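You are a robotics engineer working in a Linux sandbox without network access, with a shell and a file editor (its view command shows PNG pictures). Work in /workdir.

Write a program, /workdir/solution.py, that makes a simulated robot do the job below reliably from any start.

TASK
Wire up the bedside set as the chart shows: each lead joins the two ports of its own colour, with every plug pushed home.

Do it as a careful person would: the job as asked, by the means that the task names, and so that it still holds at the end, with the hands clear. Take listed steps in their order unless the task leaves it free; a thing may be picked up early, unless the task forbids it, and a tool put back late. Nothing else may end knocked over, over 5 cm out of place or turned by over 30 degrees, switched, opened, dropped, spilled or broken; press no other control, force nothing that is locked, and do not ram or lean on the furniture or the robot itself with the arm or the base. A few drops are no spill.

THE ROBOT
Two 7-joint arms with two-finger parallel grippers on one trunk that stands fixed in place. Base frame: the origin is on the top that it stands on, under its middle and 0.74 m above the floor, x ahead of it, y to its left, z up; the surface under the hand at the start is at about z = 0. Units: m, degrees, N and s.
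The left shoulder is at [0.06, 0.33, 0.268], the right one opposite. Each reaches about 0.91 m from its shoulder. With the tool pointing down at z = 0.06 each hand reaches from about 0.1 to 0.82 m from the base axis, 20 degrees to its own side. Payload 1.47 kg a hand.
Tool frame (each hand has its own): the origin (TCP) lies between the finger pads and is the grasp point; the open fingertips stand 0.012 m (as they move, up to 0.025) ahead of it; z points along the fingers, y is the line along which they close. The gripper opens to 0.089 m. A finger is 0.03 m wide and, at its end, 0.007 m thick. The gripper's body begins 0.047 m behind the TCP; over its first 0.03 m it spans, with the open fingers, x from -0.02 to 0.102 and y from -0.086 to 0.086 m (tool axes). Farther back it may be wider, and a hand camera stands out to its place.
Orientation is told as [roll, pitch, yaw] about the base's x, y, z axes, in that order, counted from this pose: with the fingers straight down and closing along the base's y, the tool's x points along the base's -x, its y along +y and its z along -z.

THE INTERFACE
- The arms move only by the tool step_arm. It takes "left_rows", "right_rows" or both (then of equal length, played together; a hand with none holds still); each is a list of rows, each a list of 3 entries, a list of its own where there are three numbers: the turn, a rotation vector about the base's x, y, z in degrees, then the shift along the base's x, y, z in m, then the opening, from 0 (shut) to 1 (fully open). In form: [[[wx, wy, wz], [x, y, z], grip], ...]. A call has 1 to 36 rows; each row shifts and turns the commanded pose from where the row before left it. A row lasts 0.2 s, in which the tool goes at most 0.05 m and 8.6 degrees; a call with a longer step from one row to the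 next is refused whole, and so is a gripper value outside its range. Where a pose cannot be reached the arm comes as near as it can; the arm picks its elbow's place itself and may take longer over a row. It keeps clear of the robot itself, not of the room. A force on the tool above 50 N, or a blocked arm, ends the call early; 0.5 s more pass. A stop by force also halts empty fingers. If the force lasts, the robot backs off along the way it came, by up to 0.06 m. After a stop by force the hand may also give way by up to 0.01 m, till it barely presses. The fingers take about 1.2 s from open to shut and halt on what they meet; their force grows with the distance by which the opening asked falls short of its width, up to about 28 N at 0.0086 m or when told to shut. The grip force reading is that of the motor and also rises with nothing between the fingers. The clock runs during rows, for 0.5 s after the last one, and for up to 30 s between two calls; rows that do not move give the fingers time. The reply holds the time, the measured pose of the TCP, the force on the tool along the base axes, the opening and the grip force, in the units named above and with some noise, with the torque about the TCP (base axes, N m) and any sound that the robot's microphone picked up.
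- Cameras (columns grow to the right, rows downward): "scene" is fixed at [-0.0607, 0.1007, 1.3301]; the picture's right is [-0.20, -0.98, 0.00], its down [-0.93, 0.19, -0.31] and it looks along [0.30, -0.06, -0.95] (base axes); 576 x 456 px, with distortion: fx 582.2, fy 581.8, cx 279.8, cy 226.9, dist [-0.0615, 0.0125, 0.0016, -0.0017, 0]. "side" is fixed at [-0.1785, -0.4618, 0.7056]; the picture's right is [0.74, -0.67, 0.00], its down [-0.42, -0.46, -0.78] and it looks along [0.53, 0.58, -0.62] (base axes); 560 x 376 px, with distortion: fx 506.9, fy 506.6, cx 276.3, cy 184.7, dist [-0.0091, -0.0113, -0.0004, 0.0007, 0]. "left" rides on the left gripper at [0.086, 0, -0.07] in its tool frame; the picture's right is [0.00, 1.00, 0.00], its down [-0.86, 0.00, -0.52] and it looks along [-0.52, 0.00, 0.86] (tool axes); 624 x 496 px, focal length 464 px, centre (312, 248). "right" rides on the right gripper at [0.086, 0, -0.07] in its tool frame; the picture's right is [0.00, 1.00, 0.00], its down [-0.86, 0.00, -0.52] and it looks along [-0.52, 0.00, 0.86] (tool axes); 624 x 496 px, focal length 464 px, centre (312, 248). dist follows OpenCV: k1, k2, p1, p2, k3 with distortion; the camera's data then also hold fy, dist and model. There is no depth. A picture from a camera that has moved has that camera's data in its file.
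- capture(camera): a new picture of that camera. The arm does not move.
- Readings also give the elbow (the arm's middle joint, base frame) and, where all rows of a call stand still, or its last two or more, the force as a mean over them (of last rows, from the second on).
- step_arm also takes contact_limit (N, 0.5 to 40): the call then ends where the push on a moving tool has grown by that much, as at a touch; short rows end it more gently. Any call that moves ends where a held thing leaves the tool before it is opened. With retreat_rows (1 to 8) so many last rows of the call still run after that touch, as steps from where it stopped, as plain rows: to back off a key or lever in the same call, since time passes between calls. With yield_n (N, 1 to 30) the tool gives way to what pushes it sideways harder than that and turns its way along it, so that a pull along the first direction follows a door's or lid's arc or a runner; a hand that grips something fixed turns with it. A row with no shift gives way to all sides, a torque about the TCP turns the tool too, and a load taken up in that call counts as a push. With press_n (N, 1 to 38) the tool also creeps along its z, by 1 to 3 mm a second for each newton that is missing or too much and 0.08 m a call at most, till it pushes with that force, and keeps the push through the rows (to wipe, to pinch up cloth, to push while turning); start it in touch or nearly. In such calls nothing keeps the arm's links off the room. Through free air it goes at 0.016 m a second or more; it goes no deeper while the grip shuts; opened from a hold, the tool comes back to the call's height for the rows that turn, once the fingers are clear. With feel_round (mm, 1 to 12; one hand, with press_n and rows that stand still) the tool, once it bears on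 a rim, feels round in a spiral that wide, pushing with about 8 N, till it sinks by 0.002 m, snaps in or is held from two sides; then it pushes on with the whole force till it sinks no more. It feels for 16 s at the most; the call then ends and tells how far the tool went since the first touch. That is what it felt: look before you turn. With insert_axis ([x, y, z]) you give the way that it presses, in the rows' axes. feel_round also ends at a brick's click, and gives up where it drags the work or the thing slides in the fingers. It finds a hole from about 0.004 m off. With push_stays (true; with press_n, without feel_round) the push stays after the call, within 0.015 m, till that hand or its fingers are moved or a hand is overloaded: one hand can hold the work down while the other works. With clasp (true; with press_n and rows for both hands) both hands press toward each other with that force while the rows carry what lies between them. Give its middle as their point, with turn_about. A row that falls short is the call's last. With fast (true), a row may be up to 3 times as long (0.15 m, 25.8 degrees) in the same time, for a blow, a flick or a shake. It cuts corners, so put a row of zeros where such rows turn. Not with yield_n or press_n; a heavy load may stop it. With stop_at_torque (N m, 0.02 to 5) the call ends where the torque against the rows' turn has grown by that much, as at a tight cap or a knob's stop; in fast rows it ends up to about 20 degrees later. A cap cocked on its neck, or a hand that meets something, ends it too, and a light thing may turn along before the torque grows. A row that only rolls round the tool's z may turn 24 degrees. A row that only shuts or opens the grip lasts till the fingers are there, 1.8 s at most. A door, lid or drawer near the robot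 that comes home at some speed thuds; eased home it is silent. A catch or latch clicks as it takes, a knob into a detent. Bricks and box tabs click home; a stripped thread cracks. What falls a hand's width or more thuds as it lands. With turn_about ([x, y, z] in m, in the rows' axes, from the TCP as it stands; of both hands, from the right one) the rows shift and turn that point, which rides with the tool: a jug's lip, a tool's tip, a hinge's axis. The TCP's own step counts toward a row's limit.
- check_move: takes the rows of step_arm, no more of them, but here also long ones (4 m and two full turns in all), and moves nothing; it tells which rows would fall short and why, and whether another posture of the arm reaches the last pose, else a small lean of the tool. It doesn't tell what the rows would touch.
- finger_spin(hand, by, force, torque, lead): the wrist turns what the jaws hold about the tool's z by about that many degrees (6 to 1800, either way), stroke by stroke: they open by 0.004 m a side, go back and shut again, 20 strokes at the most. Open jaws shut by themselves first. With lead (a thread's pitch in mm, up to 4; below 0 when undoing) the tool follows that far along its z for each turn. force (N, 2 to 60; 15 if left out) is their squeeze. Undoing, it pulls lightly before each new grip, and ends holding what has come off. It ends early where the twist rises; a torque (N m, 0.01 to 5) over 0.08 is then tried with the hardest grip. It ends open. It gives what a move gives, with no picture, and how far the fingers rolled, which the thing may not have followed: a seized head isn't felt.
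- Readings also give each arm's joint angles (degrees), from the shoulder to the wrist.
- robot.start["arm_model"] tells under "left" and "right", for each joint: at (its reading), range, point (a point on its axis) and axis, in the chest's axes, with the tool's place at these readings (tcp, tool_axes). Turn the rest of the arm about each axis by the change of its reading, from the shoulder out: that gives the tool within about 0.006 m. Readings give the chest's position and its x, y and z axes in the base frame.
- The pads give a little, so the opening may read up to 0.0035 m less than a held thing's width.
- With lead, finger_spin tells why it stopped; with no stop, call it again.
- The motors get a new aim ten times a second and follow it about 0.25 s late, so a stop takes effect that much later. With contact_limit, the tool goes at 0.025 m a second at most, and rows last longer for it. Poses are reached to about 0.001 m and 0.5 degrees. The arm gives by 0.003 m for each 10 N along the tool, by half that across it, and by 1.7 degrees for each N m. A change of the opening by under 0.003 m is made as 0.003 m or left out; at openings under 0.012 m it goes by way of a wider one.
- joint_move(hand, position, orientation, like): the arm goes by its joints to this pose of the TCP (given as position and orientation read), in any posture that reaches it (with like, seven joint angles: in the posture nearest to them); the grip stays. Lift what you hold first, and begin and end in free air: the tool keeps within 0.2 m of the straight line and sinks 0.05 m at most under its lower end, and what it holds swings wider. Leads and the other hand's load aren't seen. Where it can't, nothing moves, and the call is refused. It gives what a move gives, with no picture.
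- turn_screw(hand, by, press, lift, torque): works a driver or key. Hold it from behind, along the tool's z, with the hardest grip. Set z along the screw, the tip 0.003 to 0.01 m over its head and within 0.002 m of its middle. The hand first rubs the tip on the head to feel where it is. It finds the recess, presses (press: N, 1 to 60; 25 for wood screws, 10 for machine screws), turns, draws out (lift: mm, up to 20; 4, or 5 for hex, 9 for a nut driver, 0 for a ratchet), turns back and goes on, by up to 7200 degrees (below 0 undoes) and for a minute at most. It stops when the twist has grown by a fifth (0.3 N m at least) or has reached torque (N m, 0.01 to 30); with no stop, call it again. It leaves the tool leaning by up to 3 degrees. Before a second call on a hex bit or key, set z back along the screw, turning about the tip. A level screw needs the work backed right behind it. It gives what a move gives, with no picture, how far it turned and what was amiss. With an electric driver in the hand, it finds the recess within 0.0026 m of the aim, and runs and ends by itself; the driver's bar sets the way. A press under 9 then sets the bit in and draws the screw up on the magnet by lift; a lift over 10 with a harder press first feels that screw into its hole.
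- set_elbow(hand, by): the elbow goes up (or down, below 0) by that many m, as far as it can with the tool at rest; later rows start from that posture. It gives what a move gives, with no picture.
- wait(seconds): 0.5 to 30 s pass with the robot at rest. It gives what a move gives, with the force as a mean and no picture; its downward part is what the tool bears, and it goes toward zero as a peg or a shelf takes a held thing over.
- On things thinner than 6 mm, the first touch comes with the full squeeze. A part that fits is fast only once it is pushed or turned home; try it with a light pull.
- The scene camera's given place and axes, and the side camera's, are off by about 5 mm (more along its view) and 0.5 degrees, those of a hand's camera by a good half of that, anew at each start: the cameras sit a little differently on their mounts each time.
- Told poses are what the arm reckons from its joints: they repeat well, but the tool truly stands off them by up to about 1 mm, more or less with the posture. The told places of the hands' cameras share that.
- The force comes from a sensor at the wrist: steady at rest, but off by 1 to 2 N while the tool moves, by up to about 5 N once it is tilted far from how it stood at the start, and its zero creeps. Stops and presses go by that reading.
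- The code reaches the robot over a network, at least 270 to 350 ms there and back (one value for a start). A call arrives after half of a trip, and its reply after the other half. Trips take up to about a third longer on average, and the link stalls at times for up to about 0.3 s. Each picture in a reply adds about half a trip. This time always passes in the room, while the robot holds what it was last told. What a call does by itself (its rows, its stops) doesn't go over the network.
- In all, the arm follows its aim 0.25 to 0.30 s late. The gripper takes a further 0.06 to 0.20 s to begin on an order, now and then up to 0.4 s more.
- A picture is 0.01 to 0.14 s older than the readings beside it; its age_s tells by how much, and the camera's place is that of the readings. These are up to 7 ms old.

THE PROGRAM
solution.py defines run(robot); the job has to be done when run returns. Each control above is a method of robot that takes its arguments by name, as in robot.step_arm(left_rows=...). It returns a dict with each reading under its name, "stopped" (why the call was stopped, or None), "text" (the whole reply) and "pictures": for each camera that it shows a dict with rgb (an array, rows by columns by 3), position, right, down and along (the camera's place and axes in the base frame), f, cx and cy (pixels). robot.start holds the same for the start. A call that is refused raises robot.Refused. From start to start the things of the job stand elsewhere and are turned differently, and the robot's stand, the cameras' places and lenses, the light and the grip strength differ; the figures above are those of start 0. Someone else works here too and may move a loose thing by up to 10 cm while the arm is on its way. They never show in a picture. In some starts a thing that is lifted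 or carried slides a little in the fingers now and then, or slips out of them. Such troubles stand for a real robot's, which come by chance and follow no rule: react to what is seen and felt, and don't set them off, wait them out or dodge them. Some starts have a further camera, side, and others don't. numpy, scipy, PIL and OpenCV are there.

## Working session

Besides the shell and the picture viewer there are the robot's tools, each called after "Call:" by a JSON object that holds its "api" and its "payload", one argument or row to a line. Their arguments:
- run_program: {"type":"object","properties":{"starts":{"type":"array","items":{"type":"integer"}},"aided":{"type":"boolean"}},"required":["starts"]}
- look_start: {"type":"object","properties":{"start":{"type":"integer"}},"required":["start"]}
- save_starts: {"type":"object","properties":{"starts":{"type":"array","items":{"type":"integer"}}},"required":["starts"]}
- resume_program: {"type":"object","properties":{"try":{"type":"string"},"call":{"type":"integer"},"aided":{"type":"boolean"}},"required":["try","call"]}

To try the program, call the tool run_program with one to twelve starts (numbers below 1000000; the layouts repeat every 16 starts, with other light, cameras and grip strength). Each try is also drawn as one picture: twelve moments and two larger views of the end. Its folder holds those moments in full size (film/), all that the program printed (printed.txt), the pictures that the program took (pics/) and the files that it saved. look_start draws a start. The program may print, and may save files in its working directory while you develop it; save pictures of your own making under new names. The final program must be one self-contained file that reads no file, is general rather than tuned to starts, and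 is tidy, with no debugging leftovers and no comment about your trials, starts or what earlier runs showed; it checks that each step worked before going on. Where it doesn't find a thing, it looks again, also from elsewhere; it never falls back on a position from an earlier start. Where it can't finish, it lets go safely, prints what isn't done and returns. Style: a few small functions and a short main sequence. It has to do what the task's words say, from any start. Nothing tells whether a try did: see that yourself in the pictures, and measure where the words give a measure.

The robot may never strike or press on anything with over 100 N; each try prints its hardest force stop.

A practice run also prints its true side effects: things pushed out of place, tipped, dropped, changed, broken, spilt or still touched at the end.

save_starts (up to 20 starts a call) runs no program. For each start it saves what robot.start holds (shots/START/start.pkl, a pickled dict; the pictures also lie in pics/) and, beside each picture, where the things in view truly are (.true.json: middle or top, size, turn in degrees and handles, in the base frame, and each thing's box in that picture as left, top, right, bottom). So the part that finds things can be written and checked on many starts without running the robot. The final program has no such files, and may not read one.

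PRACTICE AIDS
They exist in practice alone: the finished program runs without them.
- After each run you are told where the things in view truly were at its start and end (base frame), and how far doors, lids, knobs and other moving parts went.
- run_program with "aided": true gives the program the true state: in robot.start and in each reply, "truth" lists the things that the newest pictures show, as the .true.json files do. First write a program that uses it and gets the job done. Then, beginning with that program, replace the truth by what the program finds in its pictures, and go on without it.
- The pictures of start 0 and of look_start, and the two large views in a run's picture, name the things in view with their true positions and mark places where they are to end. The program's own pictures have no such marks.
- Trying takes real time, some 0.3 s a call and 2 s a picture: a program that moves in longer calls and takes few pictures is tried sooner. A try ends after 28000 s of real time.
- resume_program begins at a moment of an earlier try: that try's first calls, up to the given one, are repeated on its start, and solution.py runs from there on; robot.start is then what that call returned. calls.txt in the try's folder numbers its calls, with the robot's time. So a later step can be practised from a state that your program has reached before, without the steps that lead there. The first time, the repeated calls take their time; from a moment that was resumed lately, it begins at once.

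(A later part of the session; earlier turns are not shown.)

View /workdir/v/a.png

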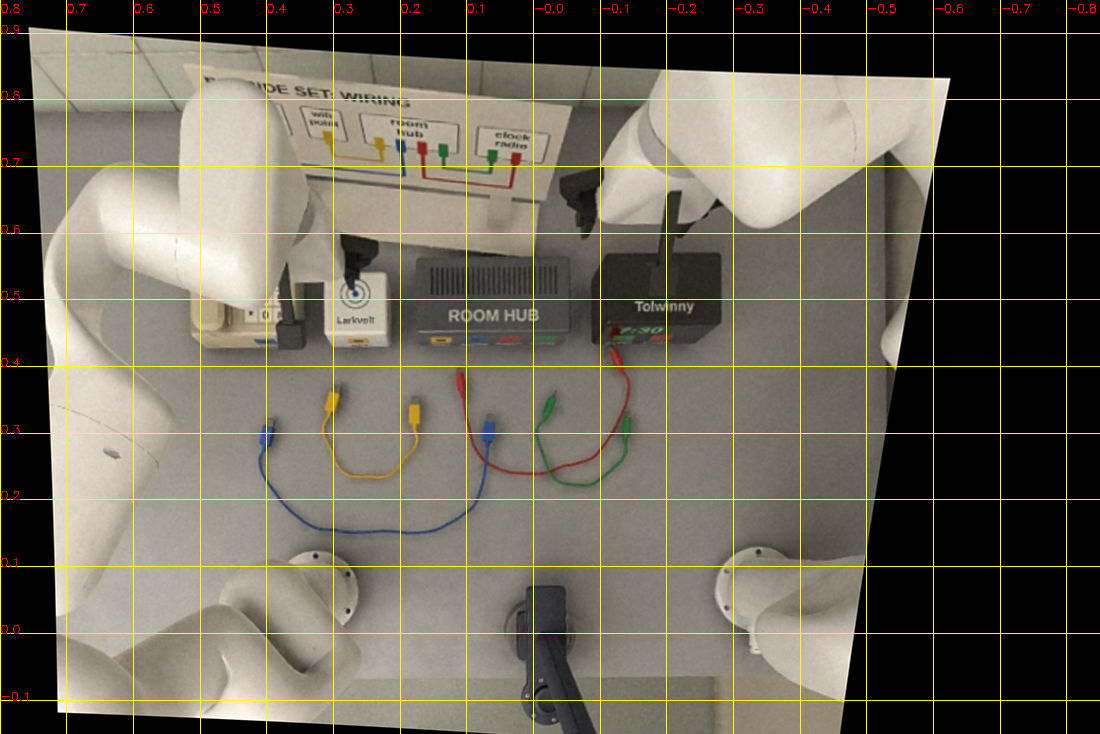

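Call:
{"api": "run_program", "payload": {
  "starts": [0]
}}

```text
start 0: the program ran to its end; ended at 95 s after 80 calls; force stops 0; side effects: none; picture: runs/006_start0/film.png
truly, at the start (base frame, m): blue lead middle [0.189, 0.124, 0.002]; blue plug middle [0.268, 0.302, 0.007], turned -93.0 degrees; blue plug middle [0.33, -0.012, 0.007], turned -79.0 degrees; yellow lead middle [0.264, 0.165, 0.003]; yellow plug middle [0.351, 0.206, 0.007], turned -113.0 degrees; yellow plug middle [0.318, 0.086, 0.007], turned -97.0 degrees; green lead middle [0.309, -0.179, 0.003]; green plug middle [0.397, -0.143, 0.006], turned -115.0 degrees; green plug middle [0.363, -0.257, 0.006], turned -99.0 degrees; red lead middle [0.286, -0.194, 0.002]; red plug middle [0.381, -0.069, 0.006], turned -86.0 degrees; red plug middle [0.399, -0.304, 0.006], turned -72.0 degrees; cordless handset middle [0.503, 0.362, 0.078], turned -90.0 degrees; wiring chart middle [0.699, 0.023, 0.15], turned -99.0 degrees
truly, at the end (base frame, m): blue lead middle [0.189, 0.124, 0.002]; blue plug middle [0.268, 0.302, 0.007], turned -93.0 degrees; blue plug middle [0.33, -0.012, 0.007], turned -79.0 degrees; yellow lead middle [0.264, 0.165, 0.003]; yellow plug middle [0.351, 0.206, 0.007], turned -113.0 degrees; yellow plug middle [0.318, 0.086, 0.007], turned -97.0 degrees; green lead middle [0.309, -0.179, 0.003]; green plug middle [0.397, -0.143, 0.006], turned -115.0 degrees; green plug middle [0.363, -0.257, 0.006], turned -99.0 degrees; red lead middle [0.286, -0.194, 0.002]; red plug middle [0.381, -0.069, 0.006], turned -86.0 degrees; red plug middle [0.399, -0.304, 0.006], turned -72.0 degrees; cordless handset middle [0.503, 0.362, 0.078], turned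 -90.0 degrees; wiring chart middle [0.699, 0.023, 0.15], turned -99.0 degrees
1, -0.4] T [0.02, -0.05, 0.0] w 0.0269 0.1 []
### 0.34 0.22 -60 every row is in reach
t=76.3 left  cmd [0.34 0.22 0.04] at [0.3401 0.2202 0.0393] [-0.1, 0.3, -60.2] F [-0.4, -0.1, -0.3] T [0.02, -0.05, 0.0] w 0.0269 0.0 []
###    [96.7, -43.1, -85.3, 157.6, -64.0, 49.4, -173.7] [0.135, 0.52, 0.4851] [ 0.0001  0.0002 -0.0007] [-0.1, 0.3, -60.2]
t=77.6 left  cmd [0.34 0.22 0.1 ] at [0.3408 0.2198 0.1   ] [0.1, -0.1, -60.2] F [-0.3, 0.0, -0.2] T [0.0, -0.05, 0.0] w 0.0269 0.0 []
t=80.2 left  cmd [0.32 0.1  0.1 ] at [0.3206 0.1    0.0999] [0.2, 0.2, -0.2] F [-0.3, 0.0, -0.2] T [0.0, -0.05, 0.01] w 0.0269 0.0 []
t=81.5 left  cmd [0.28 0.14 0.1 ] at [0.2807 0.1403 0.1   ] [-0.1, 0.1, -0.3] F [-0.4, -0.1, 0.0] T [0.01, -0.06, 0.02] w 0.0269 0.1 []
### 0.28 0.14 0 every row is in reach
t=83.3 left  cmd [0.28 0.14 0.04] at [0.281  0.1404 0.0397] [0.0, 0.2, -0.2] F [-0.4, -0.1, -0.1] T [0.02, -0.08, 0.0] w 0.0269 0.1 []
###    [105.5, -25.6, -74.8, 161.9, -46.8, 34.7, -106.6] [0.1391, 0.4261, 0.538] [ 0.001   0.0004 -0.0003] [0.0, 0.2, -0.2]
t=84.6 left  cmd [0.28 0.14 0.1 ] at [0.2801 0.1399 0.1   ] [-0.2, 0.0, -0.3] F [-0.4, -0.3, 0.0] T [0.04, -0.07, 0.01] w 0.0269 0.0 []
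### 0.28 0.14 -20 every row is in reach
t=86.5 left  cmd [0.28 0.14 0.04] at [0.2804 0.1402 0.0397] [-0.1, 0.1, -20.1] F [-0.5, -0.2, -0.3] T [0.04, -0.08, 0.01] w 0.0269 0.1 []
###    [108.3, -30.2, -78.1, 161.4, -52.4, 38.1, -122.5] [0.1521, 0.445, 0.527] [ 0.0004  0.0002 -0.0003] [-0.1, 0.1, -20.1]
t=87.8 left  cmd [0.28 0.14 0.1 ] at [0.2808 0.1403 0.1003] [-0.3, -0.1, -20.1] F [-0.1, -0.2, -0.3] T [0.04, -0.02, 0.0] w 0.0269 0.0 []
### 0.28 0.14 -40 every row is in reach
t=89.6 left  cmd [0.28 0.14 0.04] at [0.2807 0.1405 0.0398] [-0.1, 0.0, -40.3] F [-0.4, -0.4, 0.4] T [0.07, -0.06, 0.01] w 0.0269 0.1 []
###    [109.9, -34.0, -80.1, 160.8, -56.5, 41.2, -139.9] [0.1619, 0.459, 0.5159] [ 0.0007  0.0005 -0.0002] [-0.1, 0.0, -40.3]
t=91.4 left  cmd [0.28 0.14 0.1 ] at [0.28   0.1409 0.0993] [-0.1, -0.2, -40.3] F [-0.5, 0.0, 0.2] T [0.0, -0.08, 0.0] w 0.0269 0.1 []
### 0.28 0.14 -60 every row is in reach
t=93.3 left  cmd [0.28 0.14 0.04] at [0.2806 0.14   0.0397] [0.2, 0.0, -60.0] F [-0.3, -0.1, 0.0] T [0.01, -0.05, 0.01] w 0.0269 0.0 []
###    [111.6, -38.3, -81.8, 160.3, -60.8, 44.9, -156.4] [0.1728, 0.4741, 0.5029] [ 0.0006  0.     -0.0003] [0.2, 0.0, -60.0]
t=94.6 left  cmd [0.28 0.14 0.1 ] at [0.2806 0.14   0.0994] [0.2, -0.1, -60.0] F [-0.2, 0.0, -0.3] T [0.0, -0.03, 0.0] w 0.0269 0.1 []
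```

```bash
cd /workdir; D=$(ls -d runs/* | tail -1); grep -E '^###|^\[' $D/printed.txt | cut -c1-250
```

```text
[65.0, -52.7, -44.1, 141.9, -33.9, 82.7, -140.7] [0.0042, -0.536, 0.476]
### 0.38 0.4 0 every row is in reach
###    [60.3, -10.9, -77.1, 157.1, -23.4, 27.6, -175.6] [0.0829, 0.394, 0.558] [ 0.      0.0001 -0.0004] [-0.1, 0.2, -0.1]
### 0.38 0.4 -20 every row is in reach
###    [69.1, -29.5, -89.1, 154.2, -52.0, 38.7, -175.1] [0.0579, 0.4827, 0.524] [ 0.     -0.0001 -0.0011] [0.1, 0.1, -20.2]
### 0.38 0.4 -40 left hand would fall short: row 1 (row 1: joint 7 at its end (1 is at the shoulder); short by 0.007 m and 2.0 degrees; another posture of the arm reaches the last pose)
### 0.38 0.4 -60 left hand would fall short: row 1 (row 1: joint 7 at its end (1 is at the shoulder); short by 0.036 m and 22.0 degrees; another posture of the arm reaches the last pose)
### 0.37 0.31 0 every row is in reach
###    [75.6, -23.4, -80.5, 158.7, -44.5, 33.8, -144.9] [0.0831, 0.4482, 0.5399] [-0.0007  0.0008 -0.0003] [-0.2, 0.0, -0.1]
### 0.37 0.31 -20 every row is in reach
###    [77.2, -26.7, -82.5, 158.1, -48.9, 36.3, -161.5] [0.0832, 0.4638, 0.5332] [-0.0006  0.0009 -0.0003] [-0.1, 0.0, -19.9]
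### 0.37 0.31 -40 every row is in reach
###    [80.5, -39.3, -86.3, 156.4, -61.2, 46.0, -173.1] [0.0819, 0.5191, 0.4969] [-0.0007  0.0003 -0.0005] [-0.1, -0.1, -40.1]
### 0.37 0.31 -60 left hand would fall short: row 1 (row 1: joint 7 at its end (1 is at the shoulder); short by 0.017 m and 6.0 degrees; another posture of the arm reaches the last pose)
### 0.3 0.3 0 every row is in reach
###    [62.9, -43.5, -72.2, 169.4, -62.5, 47.9, -130.8] [0.018, 0.5221, 0.492] [ 0.0003  0.0005 -0.    ] [0.2, 0.2, 0.1]
### 0.3 0.3 -20 every row is in reach
###    [64.6, -46.9, -74.2, 169.1, -65.3, 50.7, -148.7] [0.018, 0.5361, 0.479] [ 0.0001 -0.0004 -0.0003] [0.1, 0.0, -19.8]
### 0.3 0.3 -40 every row is in reach
###    [65.9, -50.2, -75.8, 168.9, -67.7, 53.8, -167.4] [0.018, 0.5489, 0.4651] [-0.0001 -0.0002 -0.0003] [0.2, 0.0, -40.0]
### 0.3 0.3 -60 left hand would fall short: row 1 (row 1: joint 7 at its end (1 is at the shoulder); short by 0.01 m and 3.0 degrees; another posture of the arm reaches the last pose)
### 0.25 0.3 0 every row is in reach
###    [48.8, -55.5, -65.6, 179.1, -64.8, 56.0, -132.5] [-0.055, 0.5341, 0.4521] [-0.0001  0.0006 -0.0002] [-0.1, 0.2, -0.2]
### 0.25 0.3 -20 every row is in reach
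###    [50.5, -58.5, -68.1, 178.9, -67.3, 58.9, -150.6] [-0.0551, 0.5459, 0.438] [ 0.0001  0.0002 -0.0004] [-0.2, 0.0, -19.9]
### 0.25 0.3 -40 every row is in reach
###    [52.1, -61.6, -70.3, 178.5, -69.4, 62.2, -169.3] [-0.054, 0.5572, 0.423] [ 0.0001  0.0006 -0.0001] [-0.1, 0.0, -39.8]
### 0.25 0.3 -60 left hand would fall short: row 1 (row 1: joint 7 at its end (1 is at the shoulder); short by 0.016 m and 5.0 degrees; another posture of the arm reaches the last pose)
### 0.34 0.22 0 every row is in reach
###    [93.6, -31.0, -81.8, 159.1, -53.8, 39.5, -120.4] [0.1211, 0.471, 0.523] [ 0.0002 -0.     -0.0003] [0.2, 0.1, -0.2]
### 0.34 0.22 -20 every row is in reach
###    [94.3, -35.4, -83.1, 158.8, -58.0, 42.5, -137.8] [0.1239, 0.49, 0.511] [0.0001 0.0004 0.    ] [-0.1, -0.1, -20.2]
### 0.34 0.22 -40 every row is in reach
###    [95.7, -39.3, -84.4, 158.3, -61.7, 45.9, -155.4] [0.1302, 0.506, 0.4981] [-0.0001  0.0004 -0.0009] [0.2, 0.0, -40.3]
### 0.34 0.22 -60 every row is in reach
###    [96.7, -43.1, -85.3, 157.6, -64.0, 49.4, -173.7] [0.135, 0.52, 0.4851] [ 0.0001  0.0002 -0.0007] [-0.1, 0.3, -60.2]
### 0.28 0.14 0 every row is in reach
###    [105.5, -25.6, -74.8, 161.9, -46.8, 34.7, -106.6] [0.1391, 0.4261, 0.538] [ 0.001   0.0004 -0.0003] [0.0, 0.2, -0.2]
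### 0.28 0.14 -20 every row is in reach
###    [108.3, -30.2, -78.1, 161.4, -52.4, 38.1, -122.5] [0.1521, 0.445, 0.527] [ 0.0004  0.0002 -0.0003] [-0.1, 0.1, -20.1]
### 0.28 0.14 -40 every row is in reach
###    [109.9, -34.0, -80.1, 160.8, -56.5, 41.2, -139.9] [0.1619, 0.459, 0.5159] [ 0.0007  0.0005 -0.0002] [-0.1, 0.0, -40.3]
### 0.28 0.14 -60 every row is in reach
###    [111.6, -38.3, -81.8, 160.3, -60.8, 44.9, -156.4] [0.1728, 0.4741, 0.5029] [ 0.0006  0.     -0.0003] [0.2, 0.0, -60.0]
```

```bash
cd /workdir; cat > base.py <<'EOF'
import numpy as np, pickle, time
from scipy.spatial.transform import Rotation as Rot
np.set_printoptions(precision=4,suppress=True,linewidth=200)
R0=np.diag([-1.,1,-1])
def rot(rpy): return Rot.from_euler('xyz',rpy,degrees=True).as_matrix()@R0
LOG=[]
class Arm:
    def __init__(s,robot,name):
        s.r=robot; s.n=name; s.sg=1 if name=='left' else -1; s.last=robot.start; s.g=1.0; s.cp=s.p; s.cR=s.R
    @property
    def p(s): return np.array(s.last[s.n+'_position'])
    @property
    def R(s): return rot(s.last[s.n+'_orientation'])
    def show(s,tag=''):
        l=s.last; n=s.n
        extra=[x[:90] for x in l['text'].split('\n') if not x.startswith(('left','right','chest','t:'))]
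        print(f"t={l['t']} {n} {tag}",'at',s.p,l[n+'_orientation'],'F',l[n+'_ft_force'],'w',l[n+'_grip_width'],l[n+'_grasp_force'],'elb',round(l[n+'_elbow'][1],3),'j7',l[n+'_joint angles'][6],extra)
    def step(s,rows,tag='',**k):
        s.last=s.r.step_arm(**{s.n+'_rows':rows},**k)
        for w,d,g in rows:
            s.cp=s.cp+d; s.cR=Rot.from_rotvec(w,degrees=True).as_matrix()@s.cR
        if s.last['stopped'] or 'press_n' in k or 'yield_n' in k: s.cp=s.p; s.cR=s.R
        s.show(tag); return s.last
    def go(s,p,R=None,g=None,v=0.04,tag='',**k):
        if g is not None: s.g=g
        if R is None: R=s.cR
        d=np.array(p)-s.cp; w=Rot.from_matrix(R@s.cR.T).as_rotvec(degrees=True)
        n=int(max(1,np.ceil(np.linalg.norm(d)/v),np.ceil(np.linalg.norm(w)/8)))
        return s.step([[list(w/n),list(d/n),s.g]]*n,tag,**k)
    def elbow(s,lim=0.40):
        if abs(s.last[s.n+'_elbow'][1])>lim:
            s.last=s.r.set_elbow(hand=s.n,by=0.2); s.show('elbow')
    def grip(s,g,n=1):
        s.g=g; return s.step([[[0,0,0],[0,0,0],g]]*n,'grip')
    def still(s,n,tag='',**k): return s.step([[[0,0,0],[0,0,0],s.g]]*n,tag,**k)
    def look(s,tag,**kw):
        r=s.r.capture(camera=s.n); 
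        pic=dict(r['pictures'][s.n]); ok,enc=__import__('cv2').imencode('.png',pic.pop('rgb')); pic['png']=enc
        LOG.append(dict(tag=tag,hand=s.n,pic=pic,truth=r['truth'],p=s.p,R=s.R,w=s.last[s.n+'_grip_width'],**kw))
        return r['truth']
PORTS={'blue':[0.295,-0.01],'yellow':[0.16,0.04],'red':[-0.06,-0.28],'green':[-0.11,-0.225]}
DIM={'blue':(0.0125,0.013,0.007,0.016),'yellow':(0.0125,0.013,0.007,0.016),'red':(0.014,0.010,0.0063,0.0125),'green':(0.012,0.014,0.0063,0.0125)}
def things(T): return T['things'] if isinstance(T,dict) else T
def near(T,col,p):
    c=[t for t in things(T) if t['name']==col+' plug']
    return min(c,key=lambda t:np.linalg.norm(np.array(t['centre'])[:2]-np.array(p)[:2])) if c else None
def over(A): A.go([0.34,0.17*A.sg,0.36],rot([0,18,0]),1,tag='over'); A.elbow()
def park(A): A.go([0.36,0.34*A.sg,0.34],rot([0,0,30*A.sg]),tag='park'); A.elbow()
def one(A,col,t,port):
    front,nose,zax,wid=DIM[col]; back=0.021
    for k in range(3):
        h=(t['yaw']+90+90)%180-90; e=np.array([np.cos(np.radians(h)),np.sin(np.radians(h)),0])
        g=np.array([t['centre'][0],t['centre'][1],0])+e*(front-back)
        az=np.degrees(np.arctan2(0.33-A.sg*g[1],g[0]-0.06)); hy=A.sg*max(A.sg*h,-(az+22))
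        A.go(g+[0,0,0.13],rot([0,0,hy]),(wid+0.012)/0.089,tag='hover'); A.elbow(0.43)
        t2=near(A.look('hover',col=col),col,t['centre'])
        moved=np.linalg.norm(np.array(t2['centre'])-t['centre']); t=t2
        if moved<0.002: break
        print('### MOVED',col,moved)
    if g[0]+0.02+0.045*abs(e[1])>port[0]: print('### too near',col,g); return
    A.go(g+[0,0,0.05],tag='low'); A.look('low',col=col)
    A.go(g+[0,0,0.0262],contact_limit=5,v=0.005,tag='down')
    A.grip(0,1); t=near(A.look('gripped',col=col),col,A.p); print('### gripped',col,A.R.T@(t['centre']-A.p),t['yaw'],t['tilt'])
    drop=A.p[2]-zax
    A.go(A.cp+[-0.005,0,0.045],v=0.02,tag='lift')
    t=near(A.look('lifted',col=col),col,A.p); print('### lifted',col,A.R.T@(t['centre']-A.p),t['yaw'],t['tilt'])
    tgt=np.array([port[0]-nose-back,port[1],port[2]+drop])
    A.go([min(A.cp[0],port[0]-0.09),A.cp[1],A.cp[2]],v=0.02,tag='back')
    A.go([port[0]-0.09,port[1],A.cp[2]],rot([0,0,0]),v=0.02,tag='carry')
    t=near(A.look('carried',col=col),col,A.p); print('### carried',col,A.R.T@(t['centre']-A.p),t['yaw'],t['tilt'])
    A.go(tgt-[0.008,0,0],v=0.02,tag='front')
    t=near(A.look('front',col=col),col,A.p); print('### front',col,A.R.T@(t['centre']-A.p),t['yaw'],t['tilt'])
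    if A.last[A.n+'_grip_width']>0.005:
        A.go(A.cp+[0.012,0,0],v=0.003,contact_limit=3,tag='touch')
        r=A.still(10,'feel',press_n=28,feel_round=4,insert_axis=[1,0,0])
        t=near(A.look('in',col=col),col,A.p); print('### in',col,A.R.T@(t['centre']-A.p),t['centre'],t['yaw'],t['tilt'],'snap' in r['text'])
    A.grip((wid+0.012)/0.089)
    A.go(A.cp+[-0.003,0,0.04],v=0.02,tag='up')
    A.go(A.cp+[-0.03,0,0.04],tag='up'); A.look('after',col=col)
def run(robot):
    try: main(robot)
    finally: pickle.dump(LOG,open('log.pkl','wb'))
def main(robot):
    L=Arm(robot,'left'); R=Arm(robot,'right')
    hs=[t for t in things(robot.start['truth']) if 'handset' in t['name']][0]['centre']
    dx,dy=hs[0]-0.503,hs[1]-0.362
    print(robot.start['right_elbow'])
    for A in (L,R): A.elbow(); 
    for A in (L,R): park(A)
    for A in (L,R):
        A.go([0.33,0.20*A.sg,0.17],rot([0,-18,20*A.sg]),1); A.look('ports')
        A.go([0.31,0.10*A.sg,0.17],rot([0,-18,10*A.sg]),1); A.look('ports')
        A.go([0.30,0.0*A.sg,0.17],rot([0,-18,0]),1); A.look('ports')
        over(A); A.look('over'); park(A)
    for it in range(8):
        over(L); over(R); T=things(L.look('over'))+things(R.look('over'))
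        if it==0: done=set()
        c=[]
        for col in PORTS:
            P=sorted({tuple(t['centre']):t for t in T if t['name']==col+' plug'}.values(),key=lambda t:-t['centre'][1])
            if len(P)>2: P=[P[0],P[-1]]
            for i,t in enumerate(P):
                if (col,i) not in done and t['centre'][2]<0.02: c.append((t['centre'][0],col,i,t))
        if not c: break
        _,col,i,t=max(c,key=lambda a:a[0]); done.add((col,i))
        A,B=(L,R) if col in ('blue','yellow') else (R,L)
        park(B)
        one(A,col,t,(0.4285+dx,PORTS[col][i]+dy,0.036))
    over(L); over(R); L.look('over'); R.look('over')
EOF
cp base.py solution.py
```

```text
(no output)
```

Call:
{"api": "run_program", "payload": {
  "starts": [0,1,11,7],
  "aided": true
}}

```text
start 0: the program ran to its end; ended at 337 s after 240 calls; force stops 1, the hardest at 50 N; side effects: none; picture: runs/007_start0/film.png
truly, at the start (base frame, m): blue lead middle [0.189, 0.124, 0.002]; blue plug middle [0.268, 0.302, 0.007], turned -93.0 degrees; blue plug middle [0.33, -0.012, 0.007], turned -79.0 degrees; yellow lead middle [0.264, 0.165, 0.003]; yellow plug middle [0.351, 0.206, 0.007], turned -113.0 degrees; yellow plug middle [0.318, 0.086, 0.007], turned -97.0 degrees; green lead middle [0.309, -0.179, 0.003]; green plug middle [0.397, -0.143, 0.006], turned -115.0 degrees; green plug middle [0.363, -0.257, 0.006], turned -99.0 degrees; red lead middle [0.286, -0.194, 0.002]; red plug middle [0.381, -0.069, 0.006], turned -86.0 degrees; red plug middle [0.399, -0.304, 0.006], turned -72.0 degrees; cordless handset middle [0.503, 0.362, 0.078], turned -90.0 degrees; wiring chart middle [0.699, 0.023, 0.15], turned -99.0 degrees
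truly, at the end (base frame, m): blue lead middle [0.299, 0.133, 0.014]; blue plug middle [0.415, 0.295, 0.036], turned -90.0 degrees; blue plug middle [0.416, -0.01, 0.036], turned -90.0 degrees; yellow lead middle [0.34, 0.101, 0.029]; yellow plug middle [0.415, 0.16, 0.037], turned -90.0 degrees; yellow plug middle [0.415, 0.04, 0.037], turned -90.0 degrees; green lead middle [0.34, -0.167, 0.031]; green plug middle [0.416, -0.11, 0.036], turned -90.0 degrees; green plug middle [0.416, -0.225, 0.036], turned -90.0 degrees; red lead middle [0.306, -0.162, 0.015]; red plug middle [0.414, -0.06, 0.037], turned -89.0 degrees; red plug middle [0.414, -0.28, 0.035], turned -90.0 degrees; cordless handset middle [0.503, 0.362, 0.078], turned -90.0 degrees
.0276 0.0 elb 0.411 j7 -152.1 ['stops so far: 1, the hardest at 50 N']
t=311.5 left grip at [0.259  0.302  0.0255] [0.0, -0.1, -3.1] F [-0.2, -0.8, 0.4] w 0.0161 27.5 elb 0.411 j7 -152.1 ['stops so far: 1, the hardest at 50 N']
### gripped blue [-0.009  -0.0005  0.0185] -93.0 90
t=313.5 left lift at [0.2537 0.3021 0.0704] [0.0, 0.0, -3.1] F [-0.6, -0.2, -0.4] w 0.0161 28.0 elb 0.456 j7 -152.5 ['stops so far: 1, the hardest at 50 N']
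### lifted blue [-0.0093  0.0004  0.0184] -93.0 90
t=315.2 left back at [0.2539 0.3022 0.0707] [0.0, -0.1, -3.1] F [-0.3, -0.5, -0.3] w 0.0161 27.4 elb 0.457 j7 -152.5 ['stops so far: 1, the hardest at 50 N']
t=317.1 left carry at [0.3389 0.2953 0.0701] [0.2, -0.1, -0.2] F [-0.4, -0.5, -0.1] w 0.0161 27.8 elb 0.414 j7 -153.0 ['stops so far: 1, the hardest at 50 N']
### carried blue [-0.0091 -0.0003  0.0181] -90.0 90
t=319.1 left front at [0.3865 0.2948 0.0536] [0.2, -0.1, -0.2] F [-0.5, -0.3, -0.4] w 0.0161 27.8 elb 0.365 j7 -163.1 ['stops so far: 1, the hardest at 50 N']
### front blue [-0.0085  0.0002  0.0186] -90.0 90
t=321.7 left touch at [0.3953 0.2955 0.0537] [0.2, -0.2, -0.2] F [-0.6, -0.1, 1.4] w 0.0161 27.3 elb 0.356 j7 -165.5 ['stops so far: 1, the hardest at 50 N', 'stopped in row 5 (left hand): the force on the tool changed by as much as was asked; the c']
t=325.5 left feel at [0.4082 0.2953 0.0548] [0.8, 4.4, 0.0] F [-2.2, 0.3, -0.6] w 0.0161 27.5 elb 0.326 j7 -173.3 ['the left tool went since the first touch: [0.0122, -0.0001, 0.001]', 'heard: snap', 'stops so far: 1, the hardest at 50 N', 'stopped in row 10 (left hand): it sank and bears again, or is held from two sides; the com']
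### in blue [-0.0082 -0.0006  0.0182] [0.415, 0.295, 0.036] -90.0 89 True
t=327.5 left grip at [0.4082 0.2953 0.0547] [0.8, 4.4, 0.0] F [-0.2, -0.4, -0.2] w 0.0281 0.1 elb 0.326 j7 -173.5 ['stops so far: 1, the hardest at 50 N']
t=329.0 left up at [0.4059 0.2951 0.0951] [0.8, 4.3, 0.0] F [-0.2, -0.4, -0.2] w 0.0281 0.0 elb 0.37 j7 -164.8 ['stops so far: 1, the hardest at 50 N']
t=330.3 left up at [0.3757 0.2949 0.1346] [0.7, 4.3, 0.0] F [-0.3, -0.4, 0.3] w 0.0281 0.0 elb 0.419 j7 -157.2 ['stops so far: 1, the hardest at 50 N']
t=333.1 left over at [0.3406 0.1697 0.36  ] [0.2, 17.4, -0.1] F [-0.5, -0.4, -0.3] w 0.0888 0.0 elb 0.386 j7 -147.0 ['stops so far: 1, the hardest at 50 N']
t=335.8 right over at [ 0.34   -0.1713  0.3598] [0.1, 17.9, 0.0] F [0.3, 0.1, 0.6] w 0.0888 0.1 elb -0.354 j7 -153.6 ['stops so far: 1, the hardest at 50 N']

start 1: the program ran to its end; ended at 300 s after 222 calls; force stops 0; side effects: none; picture: runs/007_start1/film.png
truly, at the start (base frame, m): blue lead middle [0.215, 0.133, 0.002]; blue plug middle [0.302, 0.307, 0.007], turned -96.0 degrees; blue plug middle [0.348, -0.01, 0.007], turned -82.0 degrees; yellow lead middle [0.287, 0.162, 0.003]; yellow plug middle [0.382, 0.176, 0.007], turned -130.0 degrees; yellow plug middle [0.317, 0.071, 0.007], turned -114.0 degrees; green lead middle [0.247, -0.224, 0.004]; green plug middle [0.279, -0.138, 0.006], turned -66.0 degrees; green plug middle [0.338, -0.226, 0.006], turned -44.0 degrees; red lead middle [0.29, -0.243, 0.002]; red plug middle [0.413, -0.145, 0.006], turned -101.0 degrees; red plug middle [0.373, -0.377, 0.006], turned -86.0 degrees; cordless handset middle [0.503, 0.362, 0.078], turned -90.0 degrees; wiring chart middle [0.679, -0.052, 0.15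], turned -81.0 degrees
truly, at the end (base frame, m): blue lead middle [0.299, 0.133, 0.014]; blue plug middle [0.415, 0.295, 0.036], turned -90.0 degrees; blue plug middle [0.415, -0.01, 0.036], turned -90.0 degrees; yellow lead middle [0.34, 0.101, 0.028]; yellow plug middle [0.415, 0.16, 0.036], turned -90.0 degrees; yellow plug middle [0.415, 0.04, 0.036], turned -90.0 degrees; green lead middle [0.339, -0.168, 0.031]; green plug middle [0.416, -0.11, 0.036], turned -90.0 degrees; green plug middle [0.416, -0.225, 0.036], turned -90.0 degrees; red lead middle [0.302, -0.181, 0.009]; red plug middle [0.405, -0.14, 0.006], turned -124.0 degrees; red plug middle [0.414, -0.28, 0.036], turned -90.0 degrees; cordless handset middle [0.503, 0.362, 0.078], turned -90.0 degrees; wiring chart middle [0.679, -0.052, 0.15], turned -81.0 degrees
0887 0.0 elb 0.403 j7 -139.3 []
t=269.3 right hover at [ 0.2702 -0.106   0.1287] [0.0, 0.0, 41.6] F [0.7, 0.0, -0.2] w 0.0245 0.0 elb -0.379 j7 -175.2 []
t=271.0 right low at [ 0.27   -0.1062  0.0491] [0.0, 0.2, 41.6] F [0.3, -0.1, -0.2] w 0.0245 0.1 elb -0.325 j7 -175.0 []
t=273.6 right down at [ 0.2704 -0.1057  0.0284] [-0.1, -0.1, 41.6] F [0.0, -0.1, 2.1] w 0.0245 0.4 elb -0.307 j7 -174.7 ['stopped in row 5 (right hand): the force on the tool changed by as much as was asked; the ']
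t=275.1 right grip at [ 0.2705 -0.1057  0.0287] [-0.1, -0.1, 41.6] F [0.5, 0.0, 1.0] w 0.0115 27.8 elb -0.307 j7 -174.7 []
### gripped green [-0.01    0.0001  0.0227] -48.0 89
t=277.0 right lift at [ 0.2643 -0.1053  0.0733] [0.0, -0.1, 41.6] F [0.2, 0.3, -0.1] w 0.0115 28.1 elb -0.347 j7 -174.3 []
### lifted green [-0.0092  0.0003  0.0223] -48.0 89
t=278.5 right back at [ 0.2645 -0.1053  0.073 ] [0.0, -0.1, 41.6] F [0.1, 0.1, -0.2] w 0.0115 27.6 elb -0.347 j7 -174.3 []
t=280.6 right carry at [ 0.3383 -0.1094  0.0735] [0.2, 0.3, 0.0] F [0.2, 0.1, -0.7] w 0.0115 27.9 elb -0.313 j7 -142.3 []
### carried green [-0.0088 -0.0007  0.0235] -89.0 89
t=283.4 right front at [ 0.3843 -0.1089  0.0586] [0.2, 0.3, -0.2] F [0.4, 0.1, -0.4] w 0.0115 28.3 elb -0.289 j7 -146.1 []
### front green [-0.0098 -0.0001  0.0225] -90.0 89
t=285.9 right touch at [ 0.3941 -0.1094  0.0585] [0.2, 0.2, -0.3] F [0.0, -0.4, 0.6] w 0.0115 27.5 elb -0.287 j7 -147.0 ['stopped in row 5 (right hand): the force on the tool changed by as much as was asked; the ']
t=290.4 right feel at [ 0.412  -0.1102  0.0601] [0.3, 8.4, 0.4] F [-1.3, -0.5, 0.3] w 0.0115 27.9 elb -0.276 j7 -155.3 ['the right tool went since the first touch: [0.0173, -0.0006, 0.0013]', 'heard: snap', 'stopped in row 10 (right hand): it sank and bears again, or is held from two sides; the co']
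### in green [-0.0073  0.0001  0.0223] [0.416, -0.11, 0.037] -88.0 87 True
t=292.2 right grip at [ 0.412  -0.1102  0.0602] [0.3, 8.4, 0.4] F [-0.6, 0.1, 0.1] w 0.0245 0.1 elb -0.276 j7 -155.2 []
t=293.6 right up at [ 0.4086 -0.1108  0.1002] [0.3, 8.3, 0.4] F [0.3, -0.4, -0.4] w 0.0245 0.0 elb -0.29 j7 -154.2 []
t=294.9 right up at [ 0.3787 -0.1099  0.1396] [0.3, 8.3, 0.4] F [0.2, -0.5, -0.2] w 0.0245 0.2 elb -0.312 j7 -151.6 []
t=297.3 left over at [0.3398 0.1692 0.36  ] [-0.1, 18.1, -0.1] F [0.8, -0.2, -0.2] w 0.0887 0.0 elb 0.361 j7 -151.9 []
t=299.3 right over at [ 0.339  -0.1694  0.359 ] [0.0, 17.7, 0.2] F [0.1, 0.0, 0.1] w 0.0885 0.2 elb -0.348 j7 -154.5 []

start 11: the program ran to its end; ended at 311 s after 219 calls; force stops 0; side effects: none; picture: runs/007_start11/film.png
truly, at the start (base frame, m): blue lead middle [0.187, 0.239, 0.003]; blue plug middle [0.296, 0.401, 0.007], turned -103.0 degrees; blue plug middle [0.299, 0.07, 0.008], turned -96.0 degrees; yellow lead middle [0.264, 0.253, 0.003]; yellow plug middle [0.346, 0.303, 0.007], turned -107.0 degrees; yellow plug middle [0.327, 0.181, 0.007], turned -91.0 degrees; green lead middle [0.251, -0.06, 0.004]; green plug middle [0.337, -0.022, 0.006], turned -113.0 degrees; green plug middle [0.306, -0.136, 0.006], turned -97.0 degrees; red lead middle [0.286, -0.021, 0.002]; red plug middle [0.373, 0.111, 0.006], turned -82.0 degrees; red plug middle [0.406, -0.122, 0.006], turned -68.0 degrees; wiring chart middle [0.624, 0.204, 0.15], turned -97.0 degrees; cordless handset middle [0.503, 0.462, 0.078], turned -90.0 degrees
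truly, at the end (base frame, m): blue lead middle [0.283, 0.225, 0.01]; blue plug middle [0.415, 0.395, 0.036], turned -90.0 degrees; blue plug middle [0.371, 0.059, 0.008], turned -93.0 degrees; yellow lead middle [0.34, 0.2, 0.028]; yellow plug middle [0.415, 0.26, 0.036], turned -90.0 degrees; yellow plug middle [0.415, 0.14, 0.036], turned -90.0 degrees; green lead middle [0.34, -0.067, 0.031]; green plug middle [0.416, -0.01, 0.036], turned -90.0 degrees; green plug middle [0.416, -0.125, 0.036], turned -90.0 degrees; red lead middle [0.332, -0.013, 0.012]; red plug middle [0.41, 0.041, 0.035], turned -92.0 degrees; red plug middle [0.405, -0.123, 0.006], turned -72.0 degrees; wiring chart middle [0.624, 0.204, 0.15], turned -97.0 degrees; cordless handset middle [0.503, 0.462, 0.078], turned -90.0 degrees
1294] [-0.1, 0.0, -4.4] F [-0.2, -0.2, -0.1] w 0.0284 0.0 elb 0.449 j7 -171.3 []
t=277.2 left elbow at [0.2882 0.4027 0.1299] [0.1, -0.1, -4.4] F [0.2, -0.1, 0.1] w 0.0284 0.1 elb 0.44 j7 -172.7 []
t=279.1 left low at [0.2874 0.4032 0.0492] [0.0, 0.0, -4.4] F [-0.1, 0.3, 0.0] w 0.0284 0.1 elb 0.467 j7 -163.8 []
t=282.3 left down at [0.2876 0.4021 0.0249] [0.1, -0.1, -4.4] F [0.4, 0.0, 0.1] w 0.0284 0.0 elb 0.462 j7 -161.5 []
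t=283.9 left grip at [0.2878 0.4021 0.0251] [0.0, -0.1, -4.4] F [0.0, -0.2, 0.4] w 0.016 24.9 elb 0.462 j7 -161.6 []
### gripped blue [-0.0082  0.0005  0.0181] -94.0 90
t=285.9 left lift at [0.2831 0.4016 0.0707] [0.1, -0.1, -4.4] F [0.0, -0.1, -0.3] w 0.016 24.3 elb 0.466 j7 -165.5 []
### lifted blue [-0.0078  0.001   0.0177] -94.0 90
t=287.4 left back at [0.2833 0.4018 0.0706] [0.1, -0.1, -4.4] F [0.0, -0.1, -0.1] w 0.016 25.2 elb 0.466 j7 -165.5 []
t=289.0 left carry at [0.3395 0.3941 0.0705] [0.2, -0.2, 0.2] F [0.1, 0.0, -0.1] w 0.016 25.1 elb 0.468 j7 -158.6 []
### carried blue [-0.0084  0.0008  0.0185] -90.0 90
t=290.9 left front at [0.3872 0.3948 0.0537] [0.2, -0.2, 0.0] F [0.1, -0.1, 0.1] w 0.016 24.8 elb 0.45 j7 -161.2 []
### front blue [-0.0077  0.0001  0.0177] -90.0 90
t=293.4 left touch at [0.3963 0.3942 0.0538] [0.2, -0.3, 0.0] F [-0.1, -0.1, 1.5] w 0.016 24.6 elb 0.447 j7 -161.7 ['stopped in row 5 (left hand): the force on the tool changed by as much as was asked; the c']
t=297.9 left feel at [0.4106 0.3942 0.0545] [-0.5, 6.6, -0.1] F [-2.6, 0.1, 0.9] w 0.016 24.6 elb 0.455 j7 -164.4 ['the left tool went since the first touch: [0.0134, 0.0003, 0.0005]', 'heard: snap', 'stopped in row 10 (left hand): it sank and bears again, or is held from two sides; the com']
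### in blue [-0.0074  0.001   0.0168] [0.416, 0.395, 0.037] -90.0 88 True
t=299.8 left grip at [0.4108 0.3942 0.0545] [-0.5, 6.5, -0.1] F [0.0, 0.1, 0.2] w 0.0281 0.1 elb 0.455 j7 -164.3 []
t=301.3 left up at [0.4083 0.3944 0.0948] [-0.6, 6.4, -0.1] F [0.2, -0.1, 0.2] w 0.0281 0.0 elb 0.469 j7 -163.2 []
t=302.6 left up at [0.3778 0.3946 0.1336] [-0.5, 6.3, -0.1] F [0.0, 0.0, 0.0] w 0.0281 0.1 elb 0.485 j7 -161.5 []
t=306.5 left over at [0.3409 0.171  0.3602] [-0.2, 18.0, 0.0] F [0.2, -0.1, 0.3] w 0.0887 0.1 elb 0.407 j7 -143.1 []
t=307.9 left elbow at [0.3408 0.1708 0.3603] [-0.2, 18.0, -0.1] F [0.2, -0.2, 0.3] w 0.0887 0.0 elb 0.386 j7 -147.5 []
t=310.0 right over at [ 0.3398 -0.1696  0.36  ] [-0.1, 18.0, 0.2] F [0.7, 0.0, 0.3] w 0.0887 0.0 elb -0.318 j7 -160.1 []

start 7: the program ran to its end; ended at 333 s after 238 calls; force stops 0; side effects: none; picture: runs/007_start7/film.png
truly, at the start (base frame, m): blue lead middle [0.146, 0.062, 0.002]; blue plug middle [0.201, 0.248, 0.007], turned -86.0 degrees; blue plug middle [0.302, -0.056, 0.007], turned -72.0 degrees; yellow lead middle [0.233, 0.102, 0.003]; yellow plug middle [0.319, 0.144, 0.007], turned -112.0 degrees; yellow plug middle [0.289, 0.024, 0.007], turned -96.0 degrees; green lead middle [0.209, -0.247, 0.005]; green plug middle [0.24, -0.16, 0.007], turned -67.0 degrees; green plug middle [0.305, -0.259, 0.006], turned -53.0 degrees; red lead middle [0.211, -0.23, 0.004]; red plug middle [0.307, -0.1, 0.006], turned -81.0 degrees; red plug middle [0.321, -0.335, 0.006], turned -65.0 degrees; wiring chart middle [0.641, 0.014, 0.15], turned -82.0 degrees; cordless handset middle [0.453, 0.312, 0.078], turned -90.0 degrees
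truly, at the end (base frame, m): blue lead middle [0.18, 0.068, 0.009]; blue plug middle [0.201, 0.248, 0.007], turned -86.0 degrees; blue plug middle [0.365, -0.06, 0.037], turned -90.0 degrees; yellow lead middle [0.29, 0.051, 0.027]; yellow plug middle [0.365, 0.11, 0.037], turned -91.0 degrees; yellow plug middle [0.366, -0.01, 0.036], turned -90.0 degrees; green lead middle [0.29, -0.219, 0.027]; green plug middle [0.366, -0.16, 0.036], turned -90.0 degrees; green plug middle [0.366, -0.275, 0.036], turned -90.0 degrees; red lead middle [0.27, -0.187, 0.02]; red plug middle [0.364, -0.11, 0.036], turned -89.0 degrees; red plug middle [0.364, -0.33, 0.036], turned -90.0 degrees; cordless handset middle [0.453, 0.312, 0.078], turned -90.0 degrees; wiring chart middle [0.641, 0.014, 0.15], turned -82.0 degrees
972] [1.7, 9.2, 0.6] F [0.1, 0.3, -0.4] w 0.0244 0.0 elb -0.336 j7 -155.6 []
t=292.0 right up at [ 0.3284 -0.1611  0.1373] [1.7, 9.2, 0.6] F [0.2, 0.5, -0.3] w 0.0244 0.0 elb -0.382 j7 -148.4 []
t=294.4 left over at [0.3406 0.1695 0.3599] [-0.2, 18.1, -0.3] F [-0.3, 0.8, 0.0] w 0.0884 0.1 elb 0.326 j7 -158.8 []
t=296.5 right over at [ 0.3399 -0.17    0.3601] [0.2, 17.7, 0.1] F [0.1, 0.5, 0.3] w 0.0887 0.0 elb -0.381 j7 -148.4 []
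t=299.5 right park at [ 0.3597 -0.3403  0.3396] [-0.1, 0.1, -29.7] F [-0.2, 0.5, -0.1] w 0.0887 0.0 elb -0.447 j7 -132.5 []
t=301.0 right elbow at [ 0.3601 -0.34    0.3395] [0.0, 0.1, -29.7] F [0.1, 0.0, 0.0] w 0.0887 0.0 elb -0.379 j7 -143.7 []
t=303.7 left hover at [0.1933 0.2473 0.1305] [-0.2, 0.0, 4.0] F [-0.5, 0.0, -0.1] w 0.0275 0.0 elb 0.404 j7 -157.5 []
t=306.6 left low at [0.1947 0.2466 0.0716] [-0.1, 0.4, 4.0] F [-0.7, 0.3, 0.2] w 0.0275 0.1 elb 0.604 j7 -96.0 []
t=309.4 left down at [0.1965 0.2451 0.063 ] [0.5, 0.6, 4.0] F [-0.5, -0.1, -0.1] w 0.0275 0.2 elb 0.603 j7 -95.8 []
t=310.8 left grip at [0.1965 0.2452 0.063 ] [0.5, 0.6, 4.0] F [-0.5, -0.1, -0.2] w 0.0 22.7 elb 0.603 j7 -95.8 []
### gripped blue [-0.0053  0.002   0.056 ] -86.0 90
t=312.8 left lift at [0.1909 0.2447 0.1083] [0.5, 0.4, 4.0] F [-0.2, 0.0, -0.4] w 0.0 22.6 elb 0.622 j7 -92.8 []
### lifted blue [-0.011   0.0017  0.1012] -86.0 90
t=314.4 left back at [0.1908 0.2448 0.1081] [0.5, 0.6, 4.0] F [-0.2, -0.1, -0.5] w 0.0 23.0 elb 0.622 j7 -92.8 []
t=316.5 left carry at [0.2923 0.2422 0.1076] [0.5, 0.9, -0.2] F [-0.4, 0.3, -0.1] w 0.0 22.5 elb 0.619 j7 -103.5 []
### carried blue [0.0897 0.0046 0.1021] -86.0 90
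t=318.6 left front at [0.3404 0.2422 0.1291] [0.5, 0.8, -0.2] F [-0.2, 0.4, -0.5] w 0.0 22.5 elb 0.61 j7 -106.3 []
### front blue [0.1377 0.0042 0.1241] -86.0 90
t=320.8 left grip at [0.3401 0.2422 0.1289] [0.5, 0.8, -0.2] F [-0.3, 0.4, -0.5] w 0.0281 0.0 elb 0.61 j7 -106.3 []
t=322.4 left up at [0.3375 0.2423 0.1686] [0.5, 0.7, -0.2] F [0.2, 0.2, -0.3] w 0.0281 0.0 elb 0.606 j7 -105.7 []
t=323.7 left up at [0.307  0.2427 0.2086] [0.5, 0.6, -0.2] F [-0.2, 0.2, -0.3] w 0.0281 0.1 elb 0.606 j7 -103.0 []
t=327.1 left over at [0.3445 0.1683 0.3954] [0.3, 18.6, -0.2] F [-0.5, 0.4, -0.3] w 0.0887 0.2 elb 0.485 j7 -103.3 []
t=329.1 left elbow at [0.3446 0.1681 0.3958] [0.3, 18.6, -0.2] F [-0.5, 0.6, 0.1] w 0.0887 0.1 elb 0.385 j7 -145.2 []
t=331.8 right over at [ 0.34   -0.1714  0.3594] [0.1, 18.0, 0.0] F [0.0, 0.3, -0.2] w 0.0887 0.1 elb -0.352 j7 -154.0 []
```

```bash
cd /workdir; ls runs; for D in $(ls -d runs/* | tail -4); do echo $D; ls $D | tr '\n' ' '; grep -E '^### (in|MOV|too)' $D/printed.txt | cut -c1-250; done
```

```text
002_start0
003_start0
004_start0
005_start2
006_start0
007_start0
007_start1
007_start11
007_start7
runs/007_start0
calls.txt film film.png log.pkl pics printed.txt solution.py ### in red [-0.0056 -0.0005  0.0186] [0.414, -0.28, 0.036] -90.0 91 True
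### in green [-0.0073 -0.0007  0.0194] [0.416, -0.11, 0.037] -90.0 88 True
### in red [-0.0054 -0.0005  0.0191] [0.414, -0.06, 0.037] -89.0 88 True
### in green [-0.0072 -0.0004  0.0229] [0.416, -0.225, 0.036] -90.0 89 True
### in yellow [-0.0077 -0.0008  0.0189] [0.415, 0.16, 0.037] -90.0 87 True
### in yellow [-0.0064 -0.0008  0.0188] [0.415, 0.04, 0.037] -90.0 87 True
### in blue [-0.0085 -0.0003  0.0184] [0.416, -0.01, 0.036] -90.0 89 True
### in blue [-0.0082 -0.0006  0.0182] [0.415, 0.295, 0.036] -90.0 89 True
runs/007_start1
calls.txt film film.png log.pkl pics printed.txt solution.py ### too near red [ 0.4061 -0.1437  0.    ]
### in yellow [-0.0074 -0.001   0.0184] [0.415, 0.16, 0.037] -91.0 88 True
### in red [-0.0058 -0.0002  0.0205] [0.414, -0.28, 0.036] -90.0 89 True
### in blue [-0.0084 -0.0005  0.0199] [0.415, -0.01, 0.037] -90.0 88 True
### in green [-0.0079 -0.      0.0204] [0.416, -0.225, 0.036] -90.0 89 True
### in yellow [-0.0067 -0.0006  0.0173] [0.415, 0.04, 0.037] -90.0 88 True
### in blue [-0.0072 -0.0006  0.0177] [0.415, 0.295, 0.037] -91.0 89 True
### in green [-0.0073  0.0001  0.0223] [0.416, -0.11, 0.037] -88.0 87 True
runs/007_start11
calls.txt film film.png log.pkl pics printed.txt solution.py ### too near red [ 0.3995 -0.1246  0.    ]
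### in red [-0.0049  0.0001  0.0193] [0.414, 0.04, 0.036] -90.0 89 True
### in yellow [-0.0087  0.0003  0.0181] [0.416, 0.26, 0.037] -89.0 88 True
### in yellow [-0.0061 -0.0001  0.0182] [0.415, 0.14, 0.037] -90.0 88 True
### in green [-0.0071 -0.      0.0197] [0.416, -0.01, 0.036] -90.0 89 True
### in blue [-0.0033  0.0001  0.0131] [0.402, 0.08, 0.043] -98.0 81 False
### in green [-0.0089  0.      0.019 ] [0.416, -0.125, 0.036] -90.0 89 True
### in blue [-0.0074  0.001   0.0168] [0.416, 0.395, 0.037] -90.0 88 True
runs/007_start7
calls.txt film film.png log.pkl pics printed.txt solution.py ### in red [-0.008  -0.0003  0.0184] [0.364, -0.33, 0.037] -91.0 88 True
### in yellow [-0.0076 -0.0002  0.0192] [0.365, 0.11, 0.037] -91.0 87 True
### in red [-0.0068  0.0001  0.0179] [0.364, -0.11, 0.037] -89.0 88 True
### in yellow [-0.0097 -0.0004  0.0195] [0.366, -0.01, 0.036] -90.0 89 True
### in blue [-0.0082 -0.0005  0.0183] [0.365, -0.06, 0.037] -90.0 88 True
### in green [-0.008  -0.0002  0.0192] [0.366, -0.275, 0.037] -90.0 89 True
### in green [-0.0081 -0.0001  0.0197] [0.366, -0.16, 0.037] -89.0 88 True
```

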